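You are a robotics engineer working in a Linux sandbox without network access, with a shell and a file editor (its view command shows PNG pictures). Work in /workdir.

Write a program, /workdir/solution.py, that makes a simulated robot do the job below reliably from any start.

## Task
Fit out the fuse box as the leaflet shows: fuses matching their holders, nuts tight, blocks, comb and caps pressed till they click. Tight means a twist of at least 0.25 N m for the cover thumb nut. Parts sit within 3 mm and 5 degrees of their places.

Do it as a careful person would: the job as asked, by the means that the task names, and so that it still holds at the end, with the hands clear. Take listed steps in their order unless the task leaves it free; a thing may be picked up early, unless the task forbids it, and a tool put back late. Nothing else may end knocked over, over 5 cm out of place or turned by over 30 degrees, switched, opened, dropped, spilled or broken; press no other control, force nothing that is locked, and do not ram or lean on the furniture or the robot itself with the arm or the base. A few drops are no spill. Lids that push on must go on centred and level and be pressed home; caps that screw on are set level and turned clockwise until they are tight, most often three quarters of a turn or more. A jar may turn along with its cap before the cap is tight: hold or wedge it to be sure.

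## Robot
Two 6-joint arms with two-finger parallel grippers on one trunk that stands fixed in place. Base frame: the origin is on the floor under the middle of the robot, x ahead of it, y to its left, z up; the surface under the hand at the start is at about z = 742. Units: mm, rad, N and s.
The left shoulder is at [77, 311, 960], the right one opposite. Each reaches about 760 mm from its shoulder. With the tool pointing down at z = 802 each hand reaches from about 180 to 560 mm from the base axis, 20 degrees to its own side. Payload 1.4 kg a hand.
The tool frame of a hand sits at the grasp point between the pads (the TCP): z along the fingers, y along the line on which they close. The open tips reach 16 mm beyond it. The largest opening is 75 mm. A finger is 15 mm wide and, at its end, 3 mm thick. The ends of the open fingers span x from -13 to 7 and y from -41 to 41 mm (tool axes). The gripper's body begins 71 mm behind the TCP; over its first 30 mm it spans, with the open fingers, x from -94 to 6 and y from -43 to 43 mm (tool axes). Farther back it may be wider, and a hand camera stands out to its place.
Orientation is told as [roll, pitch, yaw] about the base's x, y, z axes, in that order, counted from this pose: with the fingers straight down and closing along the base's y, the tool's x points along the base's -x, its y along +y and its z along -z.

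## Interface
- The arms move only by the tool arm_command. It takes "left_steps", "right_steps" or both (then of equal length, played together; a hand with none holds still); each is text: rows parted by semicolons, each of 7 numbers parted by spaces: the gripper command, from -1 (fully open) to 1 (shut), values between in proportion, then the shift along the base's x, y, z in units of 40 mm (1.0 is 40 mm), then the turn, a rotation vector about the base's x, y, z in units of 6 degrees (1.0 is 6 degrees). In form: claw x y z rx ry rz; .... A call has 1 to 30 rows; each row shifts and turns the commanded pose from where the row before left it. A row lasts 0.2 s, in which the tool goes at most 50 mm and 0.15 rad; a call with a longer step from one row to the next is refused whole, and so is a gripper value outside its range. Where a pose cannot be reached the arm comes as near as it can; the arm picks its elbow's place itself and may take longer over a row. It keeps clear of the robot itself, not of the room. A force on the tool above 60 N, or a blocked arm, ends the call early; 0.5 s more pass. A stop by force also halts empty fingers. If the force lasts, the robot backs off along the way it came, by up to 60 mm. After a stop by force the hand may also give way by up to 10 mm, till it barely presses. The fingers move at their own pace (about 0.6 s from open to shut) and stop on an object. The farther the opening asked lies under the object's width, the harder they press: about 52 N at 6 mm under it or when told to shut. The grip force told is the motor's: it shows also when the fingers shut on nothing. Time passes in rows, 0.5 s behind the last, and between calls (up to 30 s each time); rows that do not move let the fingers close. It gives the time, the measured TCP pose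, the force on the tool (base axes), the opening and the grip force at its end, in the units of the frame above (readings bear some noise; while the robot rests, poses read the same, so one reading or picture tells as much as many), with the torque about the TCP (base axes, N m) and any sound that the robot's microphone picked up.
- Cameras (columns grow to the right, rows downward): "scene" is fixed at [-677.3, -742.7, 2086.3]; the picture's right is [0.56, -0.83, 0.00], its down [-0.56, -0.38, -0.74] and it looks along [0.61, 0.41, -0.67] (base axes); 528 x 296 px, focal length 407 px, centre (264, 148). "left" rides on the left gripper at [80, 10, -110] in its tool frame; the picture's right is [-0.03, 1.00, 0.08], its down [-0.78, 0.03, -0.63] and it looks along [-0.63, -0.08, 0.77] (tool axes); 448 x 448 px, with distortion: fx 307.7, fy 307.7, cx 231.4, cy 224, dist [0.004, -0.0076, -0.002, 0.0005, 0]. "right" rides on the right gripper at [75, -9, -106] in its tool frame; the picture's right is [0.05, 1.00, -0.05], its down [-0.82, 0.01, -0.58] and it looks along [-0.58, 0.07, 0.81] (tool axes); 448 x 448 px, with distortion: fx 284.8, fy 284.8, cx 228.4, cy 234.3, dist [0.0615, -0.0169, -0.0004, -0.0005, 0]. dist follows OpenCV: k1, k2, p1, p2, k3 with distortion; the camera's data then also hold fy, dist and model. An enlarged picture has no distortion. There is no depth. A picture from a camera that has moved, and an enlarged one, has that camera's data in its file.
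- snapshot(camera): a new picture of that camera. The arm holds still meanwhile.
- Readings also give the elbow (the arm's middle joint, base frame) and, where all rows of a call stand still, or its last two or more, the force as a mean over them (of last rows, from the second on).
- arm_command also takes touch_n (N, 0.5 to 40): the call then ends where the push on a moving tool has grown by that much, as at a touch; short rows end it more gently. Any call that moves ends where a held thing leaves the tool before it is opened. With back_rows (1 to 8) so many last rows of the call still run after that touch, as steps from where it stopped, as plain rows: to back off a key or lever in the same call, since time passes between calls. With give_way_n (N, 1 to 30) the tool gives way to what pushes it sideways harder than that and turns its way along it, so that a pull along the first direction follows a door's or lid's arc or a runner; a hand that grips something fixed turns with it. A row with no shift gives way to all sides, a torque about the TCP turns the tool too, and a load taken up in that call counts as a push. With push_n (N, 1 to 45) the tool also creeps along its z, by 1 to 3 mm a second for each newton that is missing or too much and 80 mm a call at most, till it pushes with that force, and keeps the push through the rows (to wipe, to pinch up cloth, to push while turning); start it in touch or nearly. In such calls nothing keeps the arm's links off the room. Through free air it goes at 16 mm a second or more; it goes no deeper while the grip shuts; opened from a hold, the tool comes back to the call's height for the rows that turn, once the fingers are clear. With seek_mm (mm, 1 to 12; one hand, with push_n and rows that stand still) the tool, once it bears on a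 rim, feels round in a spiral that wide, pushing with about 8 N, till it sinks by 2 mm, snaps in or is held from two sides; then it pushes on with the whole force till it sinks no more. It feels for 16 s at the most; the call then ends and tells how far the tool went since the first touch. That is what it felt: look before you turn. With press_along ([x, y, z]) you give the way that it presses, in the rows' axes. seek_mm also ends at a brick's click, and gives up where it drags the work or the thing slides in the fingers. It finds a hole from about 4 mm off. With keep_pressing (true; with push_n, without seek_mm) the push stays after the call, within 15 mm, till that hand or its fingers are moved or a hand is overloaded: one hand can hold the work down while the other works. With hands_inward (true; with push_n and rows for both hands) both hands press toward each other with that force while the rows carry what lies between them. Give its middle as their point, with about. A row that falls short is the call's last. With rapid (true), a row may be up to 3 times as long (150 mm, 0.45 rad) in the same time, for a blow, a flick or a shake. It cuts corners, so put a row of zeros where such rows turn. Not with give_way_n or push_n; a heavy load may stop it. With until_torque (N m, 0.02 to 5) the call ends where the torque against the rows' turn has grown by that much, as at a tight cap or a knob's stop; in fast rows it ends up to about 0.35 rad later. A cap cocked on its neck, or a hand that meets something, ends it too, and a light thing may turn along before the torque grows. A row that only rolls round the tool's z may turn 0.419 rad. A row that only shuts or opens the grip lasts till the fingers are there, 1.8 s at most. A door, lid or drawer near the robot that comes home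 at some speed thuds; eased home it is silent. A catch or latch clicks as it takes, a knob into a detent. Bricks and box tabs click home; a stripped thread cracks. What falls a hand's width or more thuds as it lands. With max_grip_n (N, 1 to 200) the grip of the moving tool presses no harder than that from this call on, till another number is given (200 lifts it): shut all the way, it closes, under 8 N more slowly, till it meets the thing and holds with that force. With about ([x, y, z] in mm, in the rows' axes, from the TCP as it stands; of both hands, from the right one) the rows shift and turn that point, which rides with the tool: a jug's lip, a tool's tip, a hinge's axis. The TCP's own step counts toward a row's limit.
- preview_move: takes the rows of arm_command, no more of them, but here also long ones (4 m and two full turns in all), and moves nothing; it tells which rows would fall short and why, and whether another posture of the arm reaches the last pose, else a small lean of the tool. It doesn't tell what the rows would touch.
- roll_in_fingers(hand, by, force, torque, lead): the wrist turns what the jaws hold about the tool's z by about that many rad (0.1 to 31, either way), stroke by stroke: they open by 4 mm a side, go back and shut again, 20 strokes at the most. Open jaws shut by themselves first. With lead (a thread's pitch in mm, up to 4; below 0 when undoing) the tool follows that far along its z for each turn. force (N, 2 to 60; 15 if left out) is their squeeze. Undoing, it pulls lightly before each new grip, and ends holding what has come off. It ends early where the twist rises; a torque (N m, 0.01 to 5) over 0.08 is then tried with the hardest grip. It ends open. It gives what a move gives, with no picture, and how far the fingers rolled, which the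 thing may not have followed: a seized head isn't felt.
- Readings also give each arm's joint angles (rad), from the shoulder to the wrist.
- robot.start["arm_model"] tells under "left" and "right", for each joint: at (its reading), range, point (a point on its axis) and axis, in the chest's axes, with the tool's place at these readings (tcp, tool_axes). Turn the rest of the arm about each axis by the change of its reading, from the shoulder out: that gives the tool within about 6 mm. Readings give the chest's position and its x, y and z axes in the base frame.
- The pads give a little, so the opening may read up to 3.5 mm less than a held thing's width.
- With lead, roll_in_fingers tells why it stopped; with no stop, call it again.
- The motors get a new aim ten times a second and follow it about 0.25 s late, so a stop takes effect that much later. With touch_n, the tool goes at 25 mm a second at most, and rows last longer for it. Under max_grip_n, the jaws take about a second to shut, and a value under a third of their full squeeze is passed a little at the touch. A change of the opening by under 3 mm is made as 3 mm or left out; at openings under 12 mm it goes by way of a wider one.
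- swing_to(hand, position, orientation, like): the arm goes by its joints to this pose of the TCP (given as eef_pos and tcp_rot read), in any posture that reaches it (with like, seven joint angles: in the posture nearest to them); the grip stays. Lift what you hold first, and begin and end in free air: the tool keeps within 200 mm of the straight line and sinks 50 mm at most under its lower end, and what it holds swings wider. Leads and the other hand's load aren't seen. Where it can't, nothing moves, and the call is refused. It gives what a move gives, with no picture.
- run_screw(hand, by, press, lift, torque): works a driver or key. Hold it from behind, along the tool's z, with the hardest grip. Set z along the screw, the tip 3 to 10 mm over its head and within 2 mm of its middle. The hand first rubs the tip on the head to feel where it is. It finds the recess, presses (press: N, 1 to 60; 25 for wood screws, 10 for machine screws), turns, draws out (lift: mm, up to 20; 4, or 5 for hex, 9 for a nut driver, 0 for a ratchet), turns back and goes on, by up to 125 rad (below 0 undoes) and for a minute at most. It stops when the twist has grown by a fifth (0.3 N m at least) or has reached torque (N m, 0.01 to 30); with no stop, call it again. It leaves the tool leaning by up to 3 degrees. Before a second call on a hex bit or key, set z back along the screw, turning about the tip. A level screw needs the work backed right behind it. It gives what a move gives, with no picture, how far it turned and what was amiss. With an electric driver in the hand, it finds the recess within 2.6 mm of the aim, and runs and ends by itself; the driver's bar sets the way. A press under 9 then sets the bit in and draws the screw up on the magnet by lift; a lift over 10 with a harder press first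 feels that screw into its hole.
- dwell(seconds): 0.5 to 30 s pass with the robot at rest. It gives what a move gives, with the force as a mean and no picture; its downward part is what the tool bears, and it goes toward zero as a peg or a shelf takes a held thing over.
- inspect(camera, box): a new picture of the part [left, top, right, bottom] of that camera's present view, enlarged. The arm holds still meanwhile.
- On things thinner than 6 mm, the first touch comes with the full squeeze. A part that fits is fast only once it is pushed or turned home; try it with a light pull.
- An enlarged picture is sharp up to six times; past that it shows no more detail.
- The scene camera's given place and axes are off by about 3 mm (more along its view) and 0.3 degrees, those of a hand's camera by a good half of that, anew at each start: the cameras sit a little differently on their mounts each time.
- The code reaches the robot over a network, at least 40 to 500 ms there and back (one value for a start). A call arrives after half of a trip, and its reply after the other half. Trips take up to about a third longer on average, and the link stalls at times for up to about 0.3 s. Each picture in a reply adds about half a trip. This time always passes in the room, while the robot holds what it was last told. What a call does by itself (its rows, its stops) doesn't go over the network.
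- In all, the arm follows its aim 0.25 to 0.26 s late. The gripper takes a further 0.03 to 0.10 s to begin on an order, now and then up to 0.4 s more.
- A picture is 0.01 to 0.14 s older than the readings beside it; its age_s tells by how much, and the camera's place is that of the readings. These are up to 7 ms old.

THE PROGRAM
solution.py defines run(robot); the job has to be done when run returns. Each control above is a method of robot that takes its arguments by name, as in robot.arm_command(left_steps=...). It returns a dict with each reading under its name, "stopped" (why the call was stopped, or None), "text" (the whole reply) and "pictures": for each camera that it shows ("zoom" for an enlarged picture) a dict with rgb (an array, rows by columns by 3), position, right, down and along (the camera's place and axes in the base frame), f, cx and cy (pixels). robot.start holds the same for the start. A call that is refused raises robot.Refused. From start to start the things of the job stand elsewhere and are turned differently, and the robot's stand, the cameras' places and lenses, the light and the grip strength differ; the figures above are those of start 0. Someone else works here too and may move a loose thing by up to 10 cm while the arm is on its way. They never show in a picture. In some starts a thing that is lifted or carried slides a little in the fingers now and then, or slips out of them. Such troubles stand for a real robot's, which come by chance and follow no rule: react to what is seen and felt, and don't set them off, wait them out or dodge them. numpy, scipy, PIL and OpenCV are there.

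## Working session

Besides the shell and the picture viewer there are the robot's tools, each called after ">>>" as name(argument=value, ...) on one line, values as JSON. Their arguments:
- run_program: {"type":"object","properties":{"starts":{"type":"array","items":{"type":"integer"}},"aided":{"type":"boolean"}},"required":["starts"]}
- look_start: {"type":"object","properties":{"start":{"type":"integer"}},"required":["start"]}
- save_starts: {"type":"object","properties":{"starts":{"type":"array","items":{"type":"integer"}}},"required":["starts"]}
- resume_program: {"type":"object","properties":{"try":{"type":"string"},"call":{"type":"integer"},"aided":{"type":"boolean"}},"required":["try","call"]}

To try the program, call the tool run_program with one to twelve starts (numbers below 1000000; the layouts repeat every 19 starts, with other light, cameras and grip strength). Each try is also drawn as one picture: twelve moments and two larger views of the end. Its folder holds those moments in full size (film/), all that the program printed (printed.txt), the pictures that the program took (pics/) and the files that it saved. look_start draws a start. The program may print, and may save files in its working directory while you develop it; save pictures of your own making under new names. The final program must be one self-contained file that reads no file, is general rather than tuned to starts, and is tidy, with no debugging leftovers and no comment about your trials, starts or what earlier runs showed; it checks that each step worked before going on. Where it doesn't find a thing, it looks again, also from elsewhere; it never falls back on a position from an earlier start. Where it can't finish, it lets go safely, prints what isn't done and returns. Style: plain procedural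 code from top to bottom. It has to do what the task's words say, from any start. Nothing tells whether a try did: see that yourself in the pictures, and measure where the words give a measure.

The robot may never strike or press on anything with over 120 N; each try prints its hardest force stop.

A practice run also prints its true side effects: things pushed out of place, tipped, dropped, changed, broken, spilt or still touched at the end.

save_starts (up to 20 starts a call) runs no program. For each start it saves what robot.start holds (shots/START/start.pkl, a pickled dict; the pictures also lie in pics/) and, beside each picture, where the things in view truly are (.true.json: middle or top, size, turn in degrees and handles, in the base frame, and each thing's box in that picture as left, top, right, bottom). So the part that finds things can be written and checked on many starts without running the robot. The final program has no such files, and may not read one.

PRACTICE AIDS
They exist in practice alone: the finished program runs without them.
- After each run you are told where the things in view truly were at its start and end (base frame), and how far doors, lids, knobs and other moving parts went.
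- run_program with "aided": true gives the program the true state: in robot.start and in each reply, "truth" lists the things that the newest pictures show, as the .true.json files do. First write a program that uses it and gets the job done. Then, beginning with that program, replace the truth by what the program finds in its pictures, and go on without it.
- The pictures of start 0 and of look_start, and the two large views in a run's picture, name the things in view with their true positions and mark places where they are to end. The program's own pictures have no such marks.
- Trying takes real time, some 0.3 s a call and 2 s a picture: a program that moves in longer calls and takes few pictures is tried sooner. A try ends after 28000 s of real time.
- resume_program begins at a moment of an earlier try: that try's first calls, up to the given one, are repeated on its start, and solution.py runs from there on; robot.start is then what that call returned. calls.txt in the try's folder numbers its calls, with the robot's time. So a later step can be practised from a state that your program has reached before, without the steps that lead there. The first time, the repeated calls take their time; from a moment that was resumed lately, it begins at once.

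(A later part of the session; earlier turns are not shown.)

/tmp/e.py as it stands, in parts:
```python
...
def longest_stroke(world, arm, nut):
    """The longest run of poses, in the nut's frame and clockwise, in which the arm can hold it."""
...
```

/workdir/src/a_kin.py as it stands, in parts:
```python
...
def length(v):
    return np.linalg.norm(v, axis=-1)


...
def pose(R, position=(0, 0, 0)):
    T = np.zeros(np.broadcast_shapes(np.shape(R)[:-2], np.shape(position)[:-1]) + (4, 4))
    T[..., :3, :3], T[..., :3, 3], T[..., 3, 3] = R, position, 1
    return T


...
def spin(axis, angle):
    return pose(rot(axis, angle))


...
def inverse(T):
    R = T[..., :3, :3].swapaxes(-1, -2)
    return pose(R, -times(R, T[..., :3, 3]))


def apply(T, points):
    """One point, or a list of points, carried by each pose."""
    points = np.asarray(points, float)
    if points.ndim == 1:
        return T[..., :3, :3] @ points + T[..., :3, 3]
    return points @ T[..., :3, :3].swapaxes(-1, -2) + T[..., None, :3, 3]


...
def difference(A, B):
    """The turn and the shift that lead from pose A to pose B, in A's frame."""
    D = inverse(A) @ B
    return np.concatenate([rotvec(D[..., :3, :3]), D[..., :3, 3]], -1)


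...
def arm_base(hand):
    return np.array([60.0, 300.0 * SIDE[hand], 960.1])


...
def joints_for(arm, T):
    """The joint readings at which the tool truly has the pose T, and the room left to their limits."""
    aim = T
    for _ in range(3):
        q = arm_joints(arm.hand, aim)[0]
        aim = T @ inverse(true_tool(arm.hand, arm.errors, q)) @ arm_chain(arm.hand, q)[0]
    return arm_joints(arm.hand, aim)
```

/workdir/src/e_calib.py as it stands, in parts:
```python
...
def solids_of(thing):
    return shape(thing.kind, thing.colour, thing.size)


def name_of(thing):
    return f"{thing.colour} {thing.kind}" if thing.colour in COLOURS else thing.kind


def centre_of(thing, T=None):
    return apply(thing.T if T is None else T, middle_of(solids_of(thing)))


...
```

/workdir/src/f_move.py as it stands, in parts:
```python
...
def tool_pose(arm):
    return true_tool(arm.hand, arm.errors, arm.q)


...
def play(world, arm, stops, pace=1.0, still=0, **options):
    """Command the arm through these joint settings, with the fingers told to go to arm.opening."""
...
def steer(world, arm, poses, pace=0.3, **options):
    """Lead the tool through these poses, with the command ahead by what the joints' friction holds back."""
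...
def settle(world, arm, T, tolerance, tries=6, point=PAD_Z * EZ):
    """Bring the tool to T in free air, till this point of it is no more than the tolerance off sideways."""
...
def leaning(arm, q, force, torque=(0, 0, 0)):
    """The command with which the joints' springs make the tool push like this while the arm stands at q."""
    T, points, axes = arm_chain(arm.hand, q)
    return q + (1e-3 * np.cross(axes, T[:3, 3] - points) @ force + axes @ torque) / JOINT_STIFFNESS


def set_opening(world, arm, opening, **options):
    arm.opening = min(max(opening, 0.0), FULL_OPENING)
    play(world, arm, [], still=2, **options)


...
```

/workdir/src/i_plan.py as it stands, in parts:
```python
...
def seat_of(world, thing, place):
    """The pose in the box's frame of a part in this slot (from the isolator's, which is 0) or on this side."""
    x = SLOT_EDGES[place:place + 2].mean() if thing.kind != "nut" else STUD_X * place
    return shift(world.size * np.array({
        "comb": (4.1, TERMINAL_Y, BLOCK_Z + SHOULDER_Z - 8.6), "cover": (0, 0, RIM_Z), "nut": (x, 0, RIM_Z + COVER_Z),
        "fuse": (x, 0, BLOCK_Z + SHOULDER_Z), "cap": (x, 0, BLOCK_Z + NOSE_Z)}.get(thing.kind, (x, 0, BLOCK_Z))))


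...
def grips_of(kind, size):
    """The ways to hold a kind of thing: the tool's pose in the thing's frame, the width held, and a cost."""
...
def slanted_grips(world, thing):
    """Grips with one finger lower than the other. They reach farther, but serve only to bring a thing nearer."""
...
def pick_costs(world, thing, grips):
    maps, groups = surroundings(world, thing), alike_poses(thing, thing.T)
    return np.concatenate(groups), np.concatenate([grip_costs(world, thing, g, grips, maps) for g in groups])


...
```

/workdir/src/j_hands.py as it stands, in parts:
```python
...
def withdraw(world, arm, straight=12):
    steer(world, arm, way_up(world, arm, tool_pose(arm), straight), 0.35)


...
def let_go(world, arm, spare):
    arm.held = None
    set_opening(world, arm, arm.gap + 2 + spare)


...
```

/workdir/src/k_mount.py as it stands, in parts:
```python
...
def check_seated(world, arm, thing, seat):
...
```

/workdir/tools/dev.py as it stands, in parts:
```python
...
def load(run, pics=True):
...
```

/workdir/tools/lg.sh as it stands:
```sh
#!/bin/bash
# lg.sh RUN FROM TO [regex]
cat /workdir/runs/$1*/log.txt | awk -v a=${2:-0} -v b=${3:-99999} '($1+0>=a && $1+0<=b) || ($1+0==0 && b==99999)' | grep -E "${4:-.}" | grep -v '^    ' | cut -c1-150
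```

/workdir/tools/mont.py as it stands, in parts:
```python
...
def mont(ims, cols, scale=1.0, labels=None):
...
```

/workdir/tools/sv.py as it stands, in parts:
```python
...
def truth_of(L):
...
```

```bash
cd /workdir && tools/lg.sh 032 444 482 'turn|AT|meas'; echo; tools/lg.sh 032 500 552 'turn|AT|meas|off';  tools/lg.sh 032 676 693 'turn|AT|meas|off'; cat tools/mont.py
```

```text
445 nut measure .49 .65 [0.2 -0.1 -0.1 1.2] .46 [-0.1 0.1 0.0 0.5 0.2 -0.6] #45
445 nut AT [0.3 0.3 2.1] 
451  turn [-1.0 3.0 3.0] [-3.6 0.6 1.9] [-1.2 15.1 24.7 -12.9 5.4 1.8] 24.6 
452  turn [3.0 7.0 5.0] [-4.8 -1.4 0.9] [-5.5 11.5 27.0 -21.4 15.8 -2.1] 24.6 
453  turn [4.0 3.0 7.0] [-4.6 0.4 0.6] [-7.3 7.8 33 -29.5 17.1 1.4] 24.6 
454  turn [5.0 2.0 6.0] [-4.5 0.4 2.3] [-6.6 10.0 28.9 -29.5 12.1 2.8] 24.6 
455  turn [0.0 6.0 5.0] [-3.1 0.3 2.2] [-5.8 0.3 47 -44 7.0 3.8] 24.6 
456  turn [3.0 -6.0 3.0] [-0.5 -0.5 1.2] [-5.5 -1.8 51 -45 2.0 3.5] 24.6 
457  turn [-1.0 -2.0 7.0] [3.0 -0.9 4.8] [-6.2 8.4 32 -27.6 -0.9 2.1] 24.6 
458  turn [1.0 -8.0 8.0] [3.9 -1.7 5.3] [-5.9 5.3 39 -31 -2.9 5.7] 24.6 
459  turn [-4.0 -3.0 6.0] [3.5 -0.7 4.2] [-5.3 9.3 30 -17.3 -8.9 3.1] 24.6 
460  turn [-7.0 -5.0 1.0] [-5.3 2.2 2.4] [-5.2 11.3 23.6 -6.8 -8.1 5.1] 24.6 
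461  turn [-6.0 -5.0 1.0] [1.1 -0.7 2.8] [-1.1 5.8 32 -9.4 -16.2 4.0] 24.6 
464 nut measure .48 .64 [-0.2 1.0 -0.5 1.4] .44 [0.0 -0.5 -0.0 -1.0 -0.1 -0.7] #46
464 nut AT [0.1 0.3 1.1] 
468  turn [-5.0 -4.0 3.0] [-3.2 0.4 1.1] [-4.9 7.2 31 -17.1 7.6 4.4] 24.3 
469  turn [6.0 2.0 5.0] [-6.5 0.6 2.2] [-9.1 2.5 35 -24.7 18.2 10.5] 24.3 
470  turn [-9.0 -7.0 4.0] [-8.0 1.2 1.4] [-5.6 5.9 29.8 -24.2 12.2 3.7] 24.3 
471  turn [10.0 7.0 4.0] [-3.3 -0.1 0.9] [-7.6 1.9 38 -32 12.1 1.8] 24.3 
472  turn [5.0 -2.0 4.0] [-8.1 1.7 1.9] [-6.3 -6.1 51 -43 7.1 4.3] 24.3 
473  turn [0.0 -1.0 2.0] [2.0 -1.1 3.1] [-6.1 -3.0 48 -38 2.4 -0.9] 24.3 
474  turn [5.0 -4.0 0.0] [3.6 -1.0 3.5] [-5.9 2.9 37 -28.1 -0.5 2.8] 24.3 
475  turn [2.0 -6.0 4.0] [4.6 -0.3 4.4] [-5.9 2.4 37 -25.0 -3.6 1.7] 24.3 
476  turn [1.0 7.0 2.0] [5.0 -2.1 2.1] [-5.1 12.4 19.5 -6.3 -6.0 6.9] 24.3 
477  turn [0.0 -4.0 12.0] [-1.7 -0.7 3.5] [-9.1 4.0 31 -10.6 -5.9 -0.1] 24.0 
478  turn [-5.0 9.0 21.0] [5.4 -1.7 1.7] [-1.8 6.8 26.5 -1.8 -8.1 -5.3] 24.3 
482 nut measure .61 .60 [0.1 1.6 -0.5 -0.1] .65 [1.1 0.3 0.7 -1.7 0.8 0.6] #47
482 nut SEATED? 0 [1.2 0.1 0.6 -0.1 0.5 0.9] 

503 nut measure .63 .72 [0.1 -0.7 -0.4 0.6] .63 [-0.1 -0.0 -0.0 0.6 -0.0 -0.2] #51
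503 nut off [-0.2 -0.4 -0.1 -1.1 -0.7 22.7] (0, 1.9) 
508 nut measure .58 .56 [0.1 -0.2 0.4 0.8] .72 [0.1 0.0 -0.0 -0.2 0.0 0.1] #52
508 nut off [0.1 0.2 -0.1 -0.7 0.3 17.6] (3, 0.3) 
514 nut measure .59 .58 [-0.1 0.1 -0.2 0.6] .71 [-0.0 -0.2 -0.0 1.0 0.1 -0.4] #53
514 nut off [-0.2 -0.2 0.0 1.5 -0.3 18.3] (4, 0.4) 
527 nut measure .42 .47 [0.2 2.4 -2.4 -1.1] .65 [0.1 0.1 -0.0 -0.0 0.0 0.1] #54
527 nut off [0.7 -1.2 -0.4 5.7 -0.0 4.0] (4, 0.3) 
530 nut measure .36 .63 [0.6 -0.9 -2.5 1.6] .16 [-0.1 0.1 -0.1 -0.9 0.8 1.2] #55
530 nut AT [0.2 -0.1 0.4] 
533  turn [6.0 7.0 6.0] [3.1 1.3 4.0] [2.1 28.0 -3.7 32 -24.9 -3.3] 24.3 
534  turn [-1.0 8.0 9.0] [4.5 3.1 3.4] [0.7 28.8 -4.2 38 -18.1 -5.4] 24.3 
535  turn [3.0 0.0 5.0] [-1.5 -0.6 3.5] [2.0 22.4 6.6 30 -11.2 -3.6] 24.3 
536  turn [-1.0 -5.0 7.0] [-2.6 -1.6 1.2] [-1.1 32 -14.2 48 -2.5 -3.7] 24.3 
537  turn [2.0 -5.0 8.0] [0.7 -0.8 1.4] [-1.5 39 -28.1 54 4.0 -2.5] 24.3 
540 nut measure .65 .49 [0.3 1.7 1.4 0.1] .19 [0.1 0.4 -0.1 -0.8 -0.1 2.0] #56
540 nut AT [-2.4 -0.6 3.6] 
544  turn [4.0 -3.0 6.0] [1.0 0.3 3.0] [0.1 20.1 -6.8 29.6 -17.0 -3.0] 24.3 
545  turn [2.0 -14.0 6.0] [-5.5 -2.7 1.4] [4.6 22.0 -10.8 35 -20.8 -4.5] 24.3 
546  turn [1.0 0.0 4.0] [0.7 -0.5 1.3] [-0.2 27.4 -19.9 45 -11.9 -1.9] 24.0 
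547  turn [-2.0 -1.0 11.0] [-1.1 -1.2 0.7] [-0.8 23.9 -13.2 38 -7.7 -0.1] 24.0 
548  turn [2.0 -6.0 5.0] [-2.6 -3.2 0.6] [-0.8 23.0 -11.5 35 -5.1 -2.7] 24.0 
551 nut measure .80 .53 [-0.1 0.3 1.8 0.1] .78 [0.1 0.2 -0.0 0.9 1.7 2.9] #57
551 nut AT [-1.3 0.9 6.4] 
676 nut measure .64 .49 [0.8 -1.8 -5.0 2.5] .88 [0.1 -0.0 0.0 0.0 -0.6 0.0] #69
676 nut AT [4.9 -2.8 0.1] 
679  turn [1.0 -2.0 4.0] [0.6 1.0 1.0] [-1.0 14.8 -2.1 27.8 -25.8 -2.0] 24.6 
680  turn [1.0 0.0 5.0] [2.8 1.5 3.0] [-1.6 26.6 -25.9 53 -18.2 -0.8] 24.3 
681  turn [0.0 -3.0 2.0] [1.1 1.9 1.1] [-0.8 22.6 -17.1 47 -15.6 0.5] 24.3 
682  turn [4.0 -1.0 11.0] [1.5 1.8 0.5] [-3.8 27.0 -26.2 55 -3.1 5.1] 24.3 
683  turn [10.0 -3.0 10.0] [-6.2 -6.8 1.5] [-2.7 26.6 -27.9 53 0.3 0.5] 24.3 
686 nut measure .75 .49 [0.0 -1.9 -2.9 1.6] .89 [-0.0 0.1 -0.0 -0.8 0.8 0.1] #70
686 nut AT [3.3 -1.8 0.9] 
689  turn [4.0 -4.0 6.0] [-3.7 -1.4 2.7] [-2.7 17.3 -4.4 26.3 -19.0 -2.5] 24.3 
690  turn [-8.0 0.0 7.0] [1.9 1.5 4.0] [-1.3 26.8 -20.7 43 -18.1 -0.1] 24.3 
691  turn [-2.0 6.0 10.0] [-0.5 0.1 3.5] [-1.5 23.3 -13.4 38 -16.1 -1.3] 24.3 
692  turn [15.0 3.0 6.0] [-5.2 -5.2 1.3] [-3.8 29.3 -28.1 50 -4.7 6.0] 24.3 
693  turn [-2.0 2.0 4.0] [-3.8 -3.6 0.8] [-3.9 35 -41 59 1.8 3.5] 24.3 
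import sys, cv2, numpy as np
def mont(ims, cols, scale=1.0, labels=None):
    h=max(i.shape[0] for i in ims); w=max(i.shape[1] for i in ims)
    rows=(len(ims)+cols-1)//cols
    M=np.zeros((rows*h,cols*w,3),np.uint8)
    for k,i in enumerate(ims):
        r,c=divmod(k,cols)
        M[r*h:r*h+i.shape[0],c*w:c*w+i.shape[1]]=i
        if labels: cv2.putText(M,str(labels[k]),(c*w+3,r*h+int(16/min(scale,1))),0,0.5/min(scale,1),(0,255,255),1 if scale>=1 else 2)
    if scale!=1: M=cv2.resize(M,None,fx=scale,fy=scale,interpolation=cv2.INTER_AREA if scale<1 else cv2.INTER_CUBIC)
    return M
if __name__=='__main__':
    out,cols,scale=sys.argv[1],int(sys.argv[2]),float(sys.argv[3])
    fs=sys.argv[4:]
    cv2.imwrite(out,mont([cv2.imread(f) for f in fs],cols,scale,[('/'.join(f.split('/')[1:]))[-30:] for f in fs]))
```

```bash
cd /workdir && python3 tools/mont.py /tmp/m.jpg 2 0.8 runs/032*/f0{45,47,53,54,56,69}.jpg
```

```text
(no output)
```

View /tmp/m.jpg

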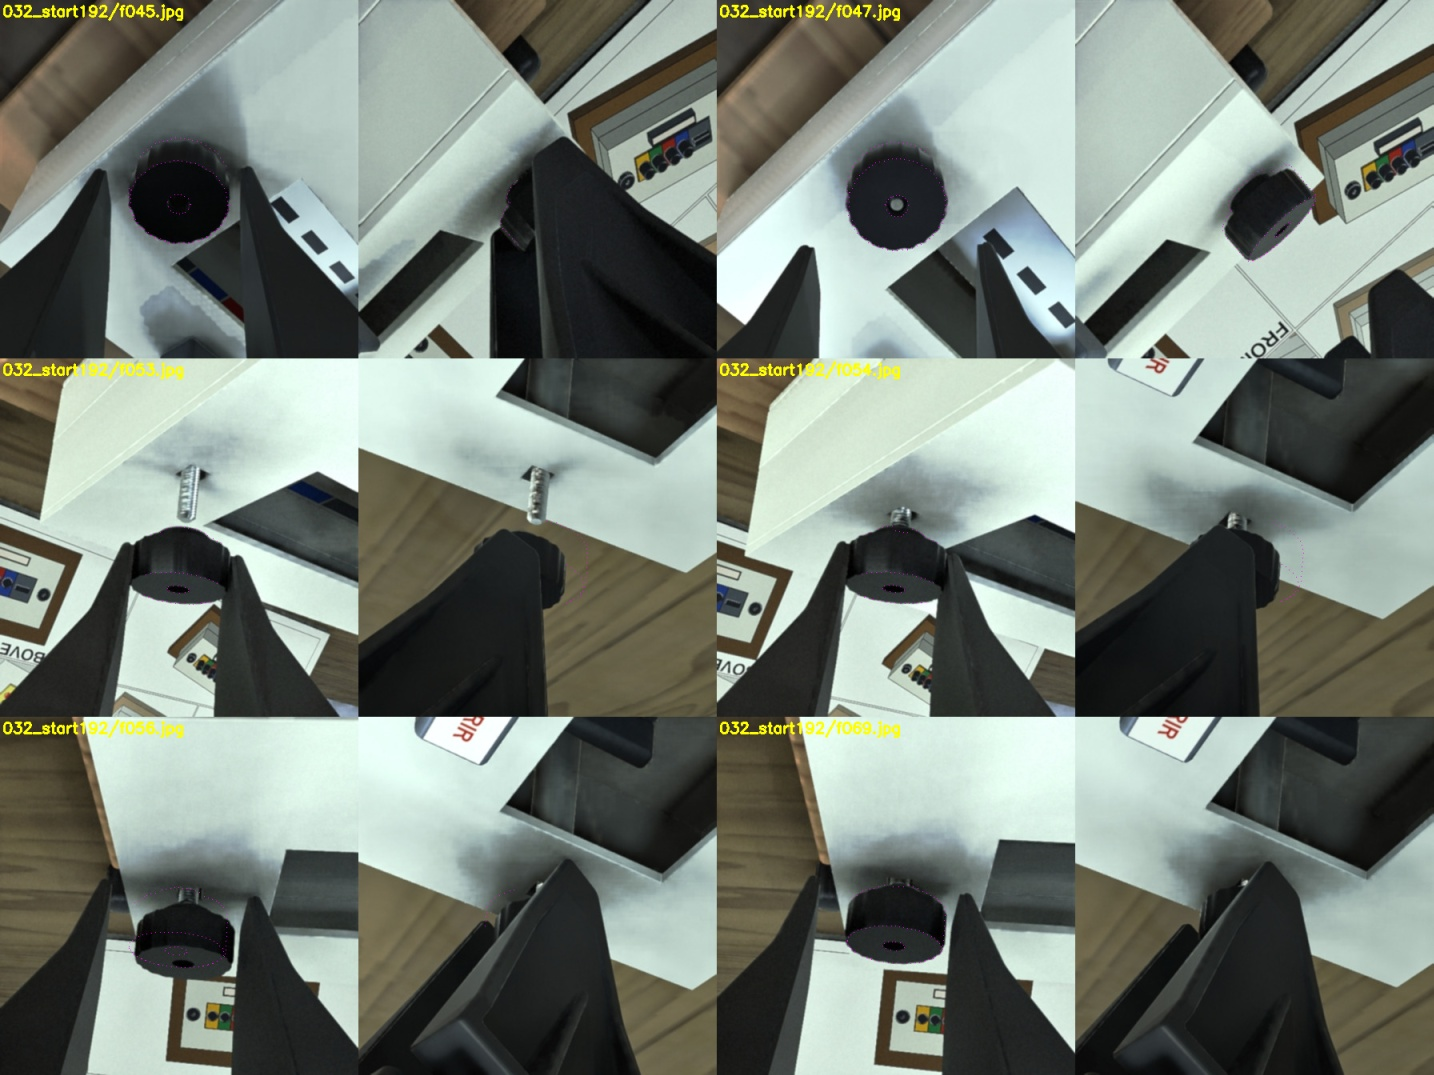

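```bash
cd /workdir && cat > tools/x1.py <<'E'
a,b=w.arms; nut=[t for t in w.things if t.kind=='nut'][0]; seat=seat_of(w,nut,-1); nut.T=w.box.T@seat
path=nut.T@longest_stroke(w,a,nut)
let_go(w,a,9); steer(w,a,path[:-14:-1],1); T=path[-13]; settle(w,a,T,1); set_opening(w,a,0,max_grip_n=200)
for k in range(25):
    P=nut.T@spin(EZ,-2*k*DEG)@inverse(nut.T)@T
    play(w,a,[leaning(a,joints_for(a,P)[0],-5*EZ)+a.bias],.2,2); log(None,2*k,difference(T,tool_pose(a))/(DEG,DEG,DEG,1,1,1),a.torque*100,a.force,(a.command-a.q)[5]*1000,a.gap)
    if a.torque[2]>1.3: break
let_go(w,a,9); steer(w,a,[tool_pose(a)]); withdraw(w,a); check_seated(w,a,nut,seat)
E
echo 032_start192/ck478.pkl x1.py > ck.txt
```

```text
(no output)
```

>>> resume_program(try="032_start192", call=478)

```text
start 192: the program ran to its end; ended at 735 s after 35 calls; force stops 0; side effects: none; picture: runs/033_start192/film.png
truly, at the start (base frame, mm): blue cartridge fuse middle [466.0, 400.0, 754.0], turned -46.0 degrees; red cartridge fuse middle [444.0, 588.0, 754.0], turned -2.0 degrees; yellow cartridge fuse middle [289.0, 185.0, 754.0], turned 39.0 degrees; fuse box cover middle [530.0, -152.0, 758.0], turned -79.0 degrees; blue fuse holder middle [413.0, 466.0, 762.0], turned -77.0 degrees; fuse cap middle [631.0, 232.0, 746.0], turned 128.0 degrees; red fuse holder middle [442.0, 316.0, 762.0], turned -53.0 degrees; green fuse holder middle [576.0, 547.0, 746.0], turned -81.0 degrees; fuse cap middle [366.0, -207.0, 746.0], turned -3.0 degrees; yellow fuse holder middle [308.0, 539.0, 746.0], turned -58.0 degrees; fuse cap middle [497.0, -313.0, 746.0], turned 67.0 degrees; isolator block middle [283.0, 373.0, 753.0], turned 78.0 degrees; busbar comb middle [692.0, 450.0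, 740.0], turned -3.0 degrees; cover thumb nut middle [376.0, -78.0, 742.0], turned 99.0 degrees; cover thumb nut middle [663.0, -104.0, 742.0], turned 52.0 degrees; fuse rack middle [564.0, 395.0, 745.0], turned -86.0 degrees
truly, at the end (base frame, mm): blue cartridge fuse middle [466.0, 400.0, 754.0], turned -46.0 degrees; red cartridge fuse middle [444.0, 588.0, 754.0], turned -2.0 degrees; yellow cartridge fuse middle [289.0, 185.0, 754.0], turned 39.0 degrees; fuse box cover middle [511.0, 121.0, 803.0], turned -87.0 degrees; blue fuse holder middle [413.0, 466.0, 762.0], turned -77.0 degrees; fuse cap middle [631.0, 232.0, 746.0], turned 128.0 degrees; red fuse holder middle [442.0, 316.0, 762.0], turned -53.0 degrees; green fuse holder middle [576.0, 547.0, 746.0], turned -81.0 degrees; yellow fuse holder middle [308.0, 539.0, 746.0], turned -58.0 degrees; isolator block middle [283.0, 373.0, 753.0], turned 78.0 degrees; busbar comb middle [692.0, 450.0, 740.0], turned -3.0 degrees; cover thumb nut middle [506.0, 207.0, 819.0], turned 137.0 degrees; cover thumb nut middle [663.0, -104.0, 742.0], turned 52.0 degrees; fuse box base middle [511.0, 121.0, 780.0], turned -86.0 degrees; fuse rack middle [564.0, 395.0, 745.0], turned -86.0 degrees; fuse box leaflet middle [823.0, 173.0, 864.0], turned -91.0 degrees
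2
```

```bash
cd /workdir; cut -c1-200 runs/033*/log.txt
```

```text
478  resumed [0.2 -0.2 0.0 0.2 0.0 -0.2] [0.4 0.2 0.6 -0.6 -0.3 -0.3] 
484  0 [0.2 -0.1 -0.0 -1.0 -0.5 0.9] [-7.0 5.0 1.0] [0.8 -0.2 4.9] 10.3 23.7 
485  2 [-0.0 -0.4 0.8 -0.8 -0.4 1.0] [5.0 -15.0 15.0] [-0.8 -0.7 4.2] -8.4 23.7 
486  4 [0.1 -0.4 2.2 -1.0 -0.5 1.0] [6.0 -18.0 23.0] [2.4 -2.0 6.1] -17.6 23.7 
487  6 [0.3 -0.4 4.2 -1.4 -0.7 1.0] [4.0 -26.0 16.0] [2.2 -1.7 5.0] -17.9 23.7 
488  8 [0.3 -0.5 6.2 -1.2 -0.6 1.0] [7.0 -23.0 20.0] [2.8 -1.7 4.8] -16.7 23.7 
489  10 [0.4 -0.5 8.0 -1.4 -0.8 1.0] [1.0 -16.0 27.0] [2.2 -1.7 4.6] -20.9 23.7 
490  12 [0.4 -0.5 9.6 -1.3 -0.8 1.0] [7.0 -32 18.0] [1.6 -2.0 5.0] -26.3 23.7 
491  14 [0.4 -0.6 11.8 -1.3 -0.9 1.0] [3.0 -28.0 18.0] [2.1 -1.6 4.4] -24.2 23.7 
492  16 [0.1 -0.8 13.9 -1.3 -1.0 1.0] [0.0 -12.0 24.0] [2.7 -1.4 4.9] -22.4 23.7 
493  18 [0.1 -0.9 16.0 -1.3 -0.9 1.0] [4.0 6.0 31] [3.8 -1.6 5.0] -19.8 23.7 
494  20 [0.3 -0.8 17.4 -1.3 -0.9 1.1] [-1.0 -11.0 35] [1.2 -1.2 4.1] -30.6 23.7 
495  22 [0.3 -0.9 19.4 -1.2 -1.0 1.1] [3.0 -28.0 33] [-1.1 -0.8 4.0] -30.0 23.7 
496  24 [0.2 -0.9 21.5 -1.2 -1.0 1.2] [-4.0 -27.0 30.0] [2.0 -1.6 4.5] -28.1 24.0 
497  26 [0.1 -0.9 23.4 -0.8 -0.7 1.2] [-4.0 -12.0 35] [3.6 -1.5 4.4] -29.3 24.0 
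498  28 [0.2 -0.8 25.3 -1.3 -1.1 1.2] [5.0 -9.0 36] [1.5 -1.1 3.9] -32.7 24.0 
499  30 [0.2 -0.9 27.0 -1.3 -1.0 1.2] [-8.0 -20.0 38] [2.7 -1.7 4.9] -38.3 24.0 
500  32 [0.3 -0.9 29.2 -1.3 -1.0 1.3] [-5.0 -20.0 36] [2.8 -1.7 5.0] -33.9 24.0 
501  34 [0.2 -1.0 31 -1.0 -1.0 1.3] [0.0 -11.0 32] [2.8 -1.9 4.3] -35.7 24.0 
502  36 [0.1 -1.0 33 -0.5 -1.0 1.3] [1.0 7.0 41] [-0.9 -0.2 3.8] -27.8 24.0 
503  38 [0.2 -0.9 36 -0.3 -1.0 1.5] [-3.0 9.0 38] [-0.5 -0.2 4.1] -23.7 24.0 
504  40 [-0.1 -1.0 38 -0.3 -0.7 1.5] [-2.0 31 35] [2.4 -0.9 4.4] -22.8 24.0 
505  42 [0.2 -0.8 40 -0.2 -0.8 1.7] [5.0 -2.0 25.0] [0.4 -0.8 3.7] -18.0 24.0 
506  44 [0.1 -0.8 42 -0.1 -0.7 1.8] [-3.0 19.0 26.0] [-1.1 0.1 3.8] -13.1 24.0 
507  46 [0.3 -0.8 44 0.0 -0.4 1.9] [0.0 -1.0 21.0] [1.2 -0.8 5.0] -11.7 23.7 
508  48 [0.4 -0.8 47 -0.1 -0.6 2.0] [0.0 -5.0 12.0] [0.5 -0.7 3.6] -5.4 23.7 
513 nut measure .56 .78 [0.8 1.3 0.6 1.8] .65 [-0.2 0.1 0.0 1.4 -0.4 1.6] #1
513 nut SEATED? 0 [-0.1 0.3 -0.8 0.4 -0.0 0.1] 
```

```bash
cd /workdir && cat > tools/x1.py <<'E'
a,b=w.arms; nut=[t for t in w.things if t.kind=='nut'][0]; seat=seat_of(w,nut,-1); nut.T=w.box.T@seat
path=nut.T@longest_stroke(w,a,nut)
def tr():
    t=w.robot.snapshot(camera='left')['truth']; t=t['things'] if isinstance(t,dict) else t
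    return [x for x in t if 'nut' in x['name'] and x['centre'][2]>800]
last=[0]; old=lib.log_reply
def lr(r): last[0]=r; old(r)
lib.log_reply=lr
log(None,tr())
let_go(w,a,9); steer(w,a,path[::-1],1); T=path[0]; settle(w,a,T,1); set_opening(w,a,0,max_grip_n=200)
for k in range(36):
    P=path[k]
    play(w,a,[leaning(a,joints_for(a,P)[0],-5*EZ)+a.bias],.2,2); t=tr(); log(None,5*k,difference(T,tool_pose(a))[2:]/(DEG,1,1,1),a.torque[2]*100,(a.command-a.q)[5]*1000,a.gap,last[0]['left_grasp_force'],[v for x in t for kk,v in x.items() if 'turn' in kk or 'yaw' in kk])
    if a.torque[2]>1.3: break
E
```

```text
(no output)
```

>>> resume_program(try="032_start192", call=478, aided=true)

```text
start 192: the program ran to its end; ended at 773 s after 77 calls; force stops 0; side effects: fusebox nut is still touched; picture: runs/034_start192/film.png
truly, at the start (base frame, mm): blue cartridge fuse middle [466.0, 400.0, 754.0], turned -46.0 degrees; red cartridge fuse middle [444.0, 588.0, 754.0], turned -2.0 degrees; yellow cartridge fuse middle [289.0, 185.0, 754.0], turned 39.0 degrees; fuse box cover middle [530.0, -152.0, 758.0], turned -79.0 degrees; blue fuse holder middle [413.0, 466.0, 762.0], turned -77.0 degrees; fuse cap middle [631.0, 232.0, 746.0], turned 128.0 degrees; red fuse holder middle [442.0, 316.0, 762.0], turned -53.0 degrees; green fuse holder middle [576.0, 547.0, 746.0], turned -81.0 degrees; fuse cap middle [366.0, -207.0, 746.0], turned -3.0 degrees; yellow fuse holder middle [308.0, 539.0, 746.0], turned -58.0 degrees; fuse cap middle [497.0, -313.0, 746.0], turned 67.0 degrees; isolator block middle [283.0, 373.0, 753.0], turned 78.0 degrees; busbar comb middle [692.0, 450.0, 740.0], turned -3.0 degrees; cover thumb nut middle [376.0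, -78.0, 742.0], turned 99.0 degrees; cover thumb nut middle [663.0, -104.0, 742.0], turned 52.0 degrees; fuse rack middle [564.0, 395.0, 745.0], turned -86.0 degrees
truly, at the end (base frame, mm): fuse box cover middle [511.0, 121.0, 803.0], turned -87.0 degrees; blue fuse holder middle [413.0, 466.0, 762.0], turned -77.0 degrees; fuse cap middle [631.0, 232.0, 746.0], turned 128.0 degrees; red fuse holder middle [442.0, 316.0, 762.0], turned -53.0 degrees; green fuse holder middle [576.0, 547.0, 746.0], turned -81.0 degrees; fuse cap middle [366.0, -207.0, 746.0], turned -3.0 degrees; yellow fuse holder middle [308.0, 539.0, 746.0], turned -58.0 degrees; isolator block middle [283.0, 373.0, 753.0], turned 78.0 degrees; busbar comb middle [692.0, 450.0, 740.0], turned -3.0 degrees; cover thumb nut middle [506.0, 207.0, 819.0], turned 110.0 degrees; cover thumb nut middle [663.0, -104.0, 742.0], turned 52.0 degrees; fuse box base middle [511.0, 121.0, 780.0], turned -86.0 degrees; fuse rack middle [564.0, 395.0, 745.0], turned -86.0 degrees; fuse box leaflet middle [823.0, 173.0, 864.0], turned -91.0 degrees
2
```

```bash
cd /workdir; cut -c1-400 runs/034*/log.txt
```

```text
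478  resumed [0.2 -0.2 0.0 0.2 0.0 -0.2] [0.4 0.2 0.6 -0.6 -0.3 -0.3] 
479  [{'name': 'cover thumb nut', 'centre': [505.0, 207.0, 819.0], 'size': [25.0, 25.0, 14.0], 'yaw': 166.0, 'tilt': 0, 'foot_top_z': [812.0, 826.0]}] 
485  0 [0.2 -2.2 1.1 0.3] -2.0 15.6 24.0 54.7 [166.0] 
487  5 [3.8 -2.0 0.6 0.3] 16.0 -10.6 24.0 53.7 [163.0] 
489  10 [8.5 -2.3 0.5 0.7] 22.0 -15.0 24.0 53.9 [160.0] 
491  15 [14.1 -2.5 0.4 0.9] 14.0 -3.1 23.7 54.2 [160.0] 
493  20 [18.3 -2.0 0.4 1.0] 21.0 -18.6 23.4 54.9 [159.0] 
495  25 [23.2 -1.7 -0.0 0.9] 25.0 -18.9 23.4 53.6 [155.0] 
497  30 [28.1 -1.4 -0.1 1.0] 36.0 -20.5 23.4 53.2 [151.0] 
499  35 [33 -1.1 -0.1 1.0] 33.0 -26.0 23.4 54.1 [147.0] 
501  40 [37 -1.1 -0.2 1.2] 32.0 -29.5 23.4 54.3 [143.0] 
503  45 [42 -0.8 -0.3 1.1] 37.0 -32.0 23.4 54.0 [138.0] 
505  50 [47 -0.8 -0.4 1.2] 41.0 -35.6 23.4 54.2 [135.0] 
507  55 [52 -0.9 -0.6 1.4] 47.0 -41.0 23.7 54.0 [131.0] 
509  60 [56 -0.8 -0.7 1.4] 51.0 -48.9 23.7 54.0 [128.0] 
511  65 [62 -0.7 -1.0 1.4] 39.0 -39.8 24.0 54.4 [127.0] 
513  70 [67 -0.3 -0.9 1.7] 36.0 -29.5 24.0 54.5 [126.0] 
515  75 [73 -0.1 -1.2 1.7] 28.0 -21.4 24.0 54.0 [125.0] 
517  80 [79 0.0 -1.1 1.8] 12.0 -10.9 23.7 54.0 [125.0] 
519  85 [83 0.2 -1.0 1.9] 24.0 -19.1 23.4 53.8 [125.0] 
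521  90 [87 0.3 -1.3 1.9] 42.0 -43.3 23.4 54.3 [124.0] 
523  95 [91 0.4 -1.5 1.9] 55.0 -52.2 23.7 54.2 [123.0] 
525  100 [97 0.7 -1.5 2.0] 46.0 -43.4 24.0 54.0 [121.0] 
527  105 [102 0.8 -0.8 2.1] 39.0 -40.4 24.0 54.2 [120.0] 
529  110 [108 1.0 -0.8 2.2] 25.0 -23.5 24.0 54.2 [120.0] 
531  115 [114 1.2 -0.7 2.5] 15.0 -9.9 23.7 54.2 [119.0] 
533  120 [118 1.4 -0.8 2.5] 20.0 -18.1 23.4 54.3 [119.0] 
535  125 [122 1.8 -0.8 2.6] 41.0 -40.4 23.4 53.9 [118.0] 
537  130 [126 1.8 -0.7 2.7] 50.0 -53.5 23.7 53.6 [117.0] 
539  135 [132 1.9 -0.7 2.7] 48.0 -43.9 23.7 54.0 [116.0] 
541  140 [137 2.1 -0.3 3.0] 44.0 -41.3 24.0 54.1 [115.0] 
543  145 [143 2.0 -0.3 3.1] 31.0 -22.8 24.0 54.0 [114.0] 
545  150 [149 1.8 -0.4 3.3] 22.0 -10.8 23.7 53.9 [114.0] 
547  155 [153 1.8 0.1 3.5] 20.0 -16.8 23.4 54.1 [114.0] 
549  160 [157 2.0 0.1 3.6] 44.0 -39.7 23.4 54.1 [113.0] 
551  165 [161 1.9 0.3 3.6] 49.0 -51.9 23.7 53.9 [112.0] 
553  170 [167 1.5 0.5 3.5] 45.0 -43.5 23.7 54.2 [110.0] 
555  175 [172 1.1 0.7 3.6] 35.0 -32.4 24.0 54.1 [110.0] 
```

```bash
cd /workdir
cat tools/t_seat.py tools/mkw.py; ls shots/0 shots/0/pics; cat > /tmp/p.py <<'E'
import sys; sys.path[:0]=['/workdir/tools']
from sv import *
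import json,glob
for s in range(19):
    tr=truth_of([(0,0,0,{'truth':json.load(open(f))}) for k in (s,s+19) for f in glob.glob(f'shots/{k}/**/*.true.json',recursive=True)])
    b=[a for a in tr if a['name']=='fuse box base']
    if not b: print(s,'no box'); continue
    b=b[0]; T=pose(rot(EZ,b['yaw']*DEG),b['centre']); out=[]
    for a in tr:
        p=apply(inverse(T),a['centre'])
        if a is not b and abs(p[0])<190 and -300<p[1]<0 or 'rack' in a['name']: out.append((a['name'].split()[-1],int(p[0]),int(p[1])))
    print(s,b['centre'][:2],b['yaw'],len(tr),out)
E
python3 /tmp/p.py
```

```text
import sys; sys.path[:0]=['/workdir/tools']
from sv import *
def jobs(w):
    K=lambda k:[t for t in w.things if t.kind==k]
    return [(K('isolator')[0],0)]+[(t,k+1) for k,t in enumerate(K('holder'))]+[(K('comb')[0],0),(K('cover')[0],0)]+list(zip(K('nut'),(-1,1)))+[(t,k+1) for k,t in enumerate(K('fuse'))]+[(t,k+1) for k,t in enumerate(K('cap'))]
def best(t,P,c,G=None):
    if not c.size or not np.isfinite(c.min()): return '---'
    p,a,g=np.unravel_index(c.argmin(),c.shape); G=G or grips_of(t.kind,t.size); T=P[p]@G.T[g]
    return f"{'LR'[a]}{np.arccos(min(1,-T[2,2]))/DEG:.0f}w{G.width[g]:.0f}:{c.min():.1f}"
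if __name__=='__main__':
  for s in sys.argv[1:]:
    o=[]
    for pull in range(0,170,30):
        w=pickle.load(open(f'v/L{s}.pkl','rb')); w.box.T=w.box.T@shift(-pull*EY); C=[]; far=[]
        for t,pl in jobs(w):
            seat=seat_of(w,t,pl); P,c=seat_costs(w,t,seat); C.append(c.min())
            if t.kind=='comb': cb=best(t,P,c)
            P,c=pick_costs(w,t,grips_of(t.kind,t.size))
            if c.min()>2: G=slanted_grips(w,t); far.append(t.kind+' '+best(t,P,c)+'/'+best(t,*pick_costs(w,t,G),G))
            t.T=w.box.T@seat
        o.append(f'{max(C):.1f}')
        if max(C)<1.5: break
    print(s,pull,w.box.T[:2,3].round(),*o,cb,'far:',*far)
import sys; sys.path[:0]=['/workdir/tools']
from sv import *
import lib; lib.SURVEY_SPOTS=lib.SURVEY_SPOTS[:12]
for s in map(int,sys.argv[1:]):
    d=f'runs/020_start{s}'; w,V=stage1(d); tr=truth_of(load(d,False))
    for _,al in itertools.groupby([t for t in w.things if t.T is None],lambda t:(t.kind,t.colour)):
        al=list(al); t=al[0]; f=[]
        for g in candidates(w,V,t,t.kind in ROUND):
            if all(length(centre_of(t,g.T)-centre_of(t,h.T))>15 for h in f): f.append(g)
        for a,g in zip(al,f): a.T=laid_flat(w,a,g.T,g.rest); a.rest=g.rest
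    read_strips(w.box,V); th,E,X=aligned(w,tr); print(s,w.size,length(E).round(0))
    w.unexplored=[]; pickle.dump(w,open(f'v/L{s-190}.pkl','wb'))
shots/0:
pics
start.pkl

shots/0/pics:
000_left.json
000_left.png
000_left.true.json
000_right.json
000_right.png
000_right.true.json
000_scene.json
000_scene.png
000_scene.true.json
0 no box
1 no box
2 [511.0, 121.0] -86.0 18 [('fuse', -79, -216), ('nut', 189, -148), ('rack', -269, 71)]
3 [599.0, 124.0] -84.0 18 [('holder', 25, -166), ('block', -180, -60), ('nut', 156, -137)]
4 no box
5 no box
6 [538.0, 53.0] -87.0 18 [('holder', 49, -176), ('block', -148, -170)]
7 [506.0, -34.0] -114.0 18 [('cap', 87, -125), ('block', 0, -202)]
8 [532.0, -6.0] -108.0 18 [('fuse', -170, -104), ('fuse', -120, -115), ('cap', 108, -136), ('holder', 23, -201), ('holder', -73, -207)]
9 no box
10 no box
11 [511.0, -8.0] -85.0 18 [('rack', -258, 30), ('holder', -189, -134), ('cap', 151, -97), ('nut', 38, -119)]
12 [537.0, -16.0] -88.0 18 [('holder', -87, -186), ('nut', 169, -109)]
13 [511.0, 65.0] -92.0 19 [('fuse', -105, -152), ('holder', -45, -203), ('block', -167, -33), ('nut', 61, -134), ('rack', -282, 101)]
14 no box
15 no box
16 no box
17 no box
18 no box
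```

```bash
cd /workdir && cat > tools/off.py <<'E'
from sv import *
def old_world(s):
    w=pickle.load(open(f'/workdir/v/L{s}.pkl','rb'))
    for a in w.arms: a.bias=0.
    for t in w.things: t.seat=None
    return w
def top_view(w,extra=()):
    im=np.full((480,760,3),60,np.uint8)
    f=lambda P:np.stack([380-P[...,1]/2,470-P[...,0]/2],-1).astype(np.int32)
    for top,c,p in sorted([(apply(t.T,s.corners)[:,2].max(),apply(t.T,s.corners),s.paint) for t in w.things if t.T is not None for s in solids_of(t)],key=lambda x:x[0]): cv2.fillConvexPoly(im,cv2.convexHull(f(c)),PAINT[p][::-1])
    for h in HANDS: cv2.circle(im,tuple(map(int,f(arm_base(h)))),350,(0,160,160))
    for P in extra: cv2.polylines(im,[f(np.array(P))],False,(255,0,255))
    return im
E
cat > /tmp/p.py <<'E'
import sys; sys.path[:0]=['/workdir/tools']
from off import *
ims=[]
for s in range(10):
    w=old_world(s); out=[]
    for t in w.things:
        if t.kind in('box','leaflet','rack') or t.T is None: continue
        if pick_costs(w,t,grips_of(t.kind,t.size))[1].min()==np.inf:
            c=pick_costs(w,t,slanted_grips(w,t))[1]; out.append((name_of(t),centre_of(t)[:2].round().tolist(),round(t.T[2,2]),int(min(length((centre_of(t)-arm_base(h))[:2]) for h in HANDS)),round(float(c.min(initial=np.inf)),1)))
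    print(s,w.box.T[:2,3].round(),round(math.atan2(w.box.T[1,0],w.box.T[0,0])/DEG),out)
    if s in(4,5,8,9): ims.append(top_view(w))
cv2.imwrite('/tmp/m.png',mont(ims,2,1,[4,5,8,9]))
E
python3 /tmp/p.py
```

```text
0 [541. -47.] -93 [('comb', [708.0, 248.0], 0, 650, 2.6)]
1 [518.  83.] -90 [('comb', [713.0, 321.0], 0, 653, 2.6)]
2 [514. 118.] -87 [('comb', [696.0, 446.0], 0, 652, 2.4), ('cap', [329.0, 345.0], 1, 272, inf)]
3 [598. 128.] -83 [('yellow holder', [665.0, 610.0], 0, 679, 3.3), ('red fuse', [742.0, 147.0], 1, 699, inf), ('cap', [718.0, -66.0], 1, 698, inf)]
4 [575. -40.] -101 [('yellow holder', [758.0, 244.0], 0, 700, inf), ('red fuse', [715.0, -13.0], 1, 714, inf)]
5 [595.  23.] -92 [('comb', [777.0, 381.0], 0, 721, inf), ('blue fuse', [726.0, 17.0], 1, 723, inf)]
6 [551.  56.] -87 []
7 [500. -37.] -115 [('comb', [709.0, 164.0], 0, 662, 3.3)]
8 [528.  -9.] -108 [('isolator', [744.0, 163.0], 0, 697, inf)]
9 [584.  33.] -89 [('comb', [774.0, 304.0], 0, 713, 3.1), ('nut', [746.0, -61.0], 1, 726, inf)]
```

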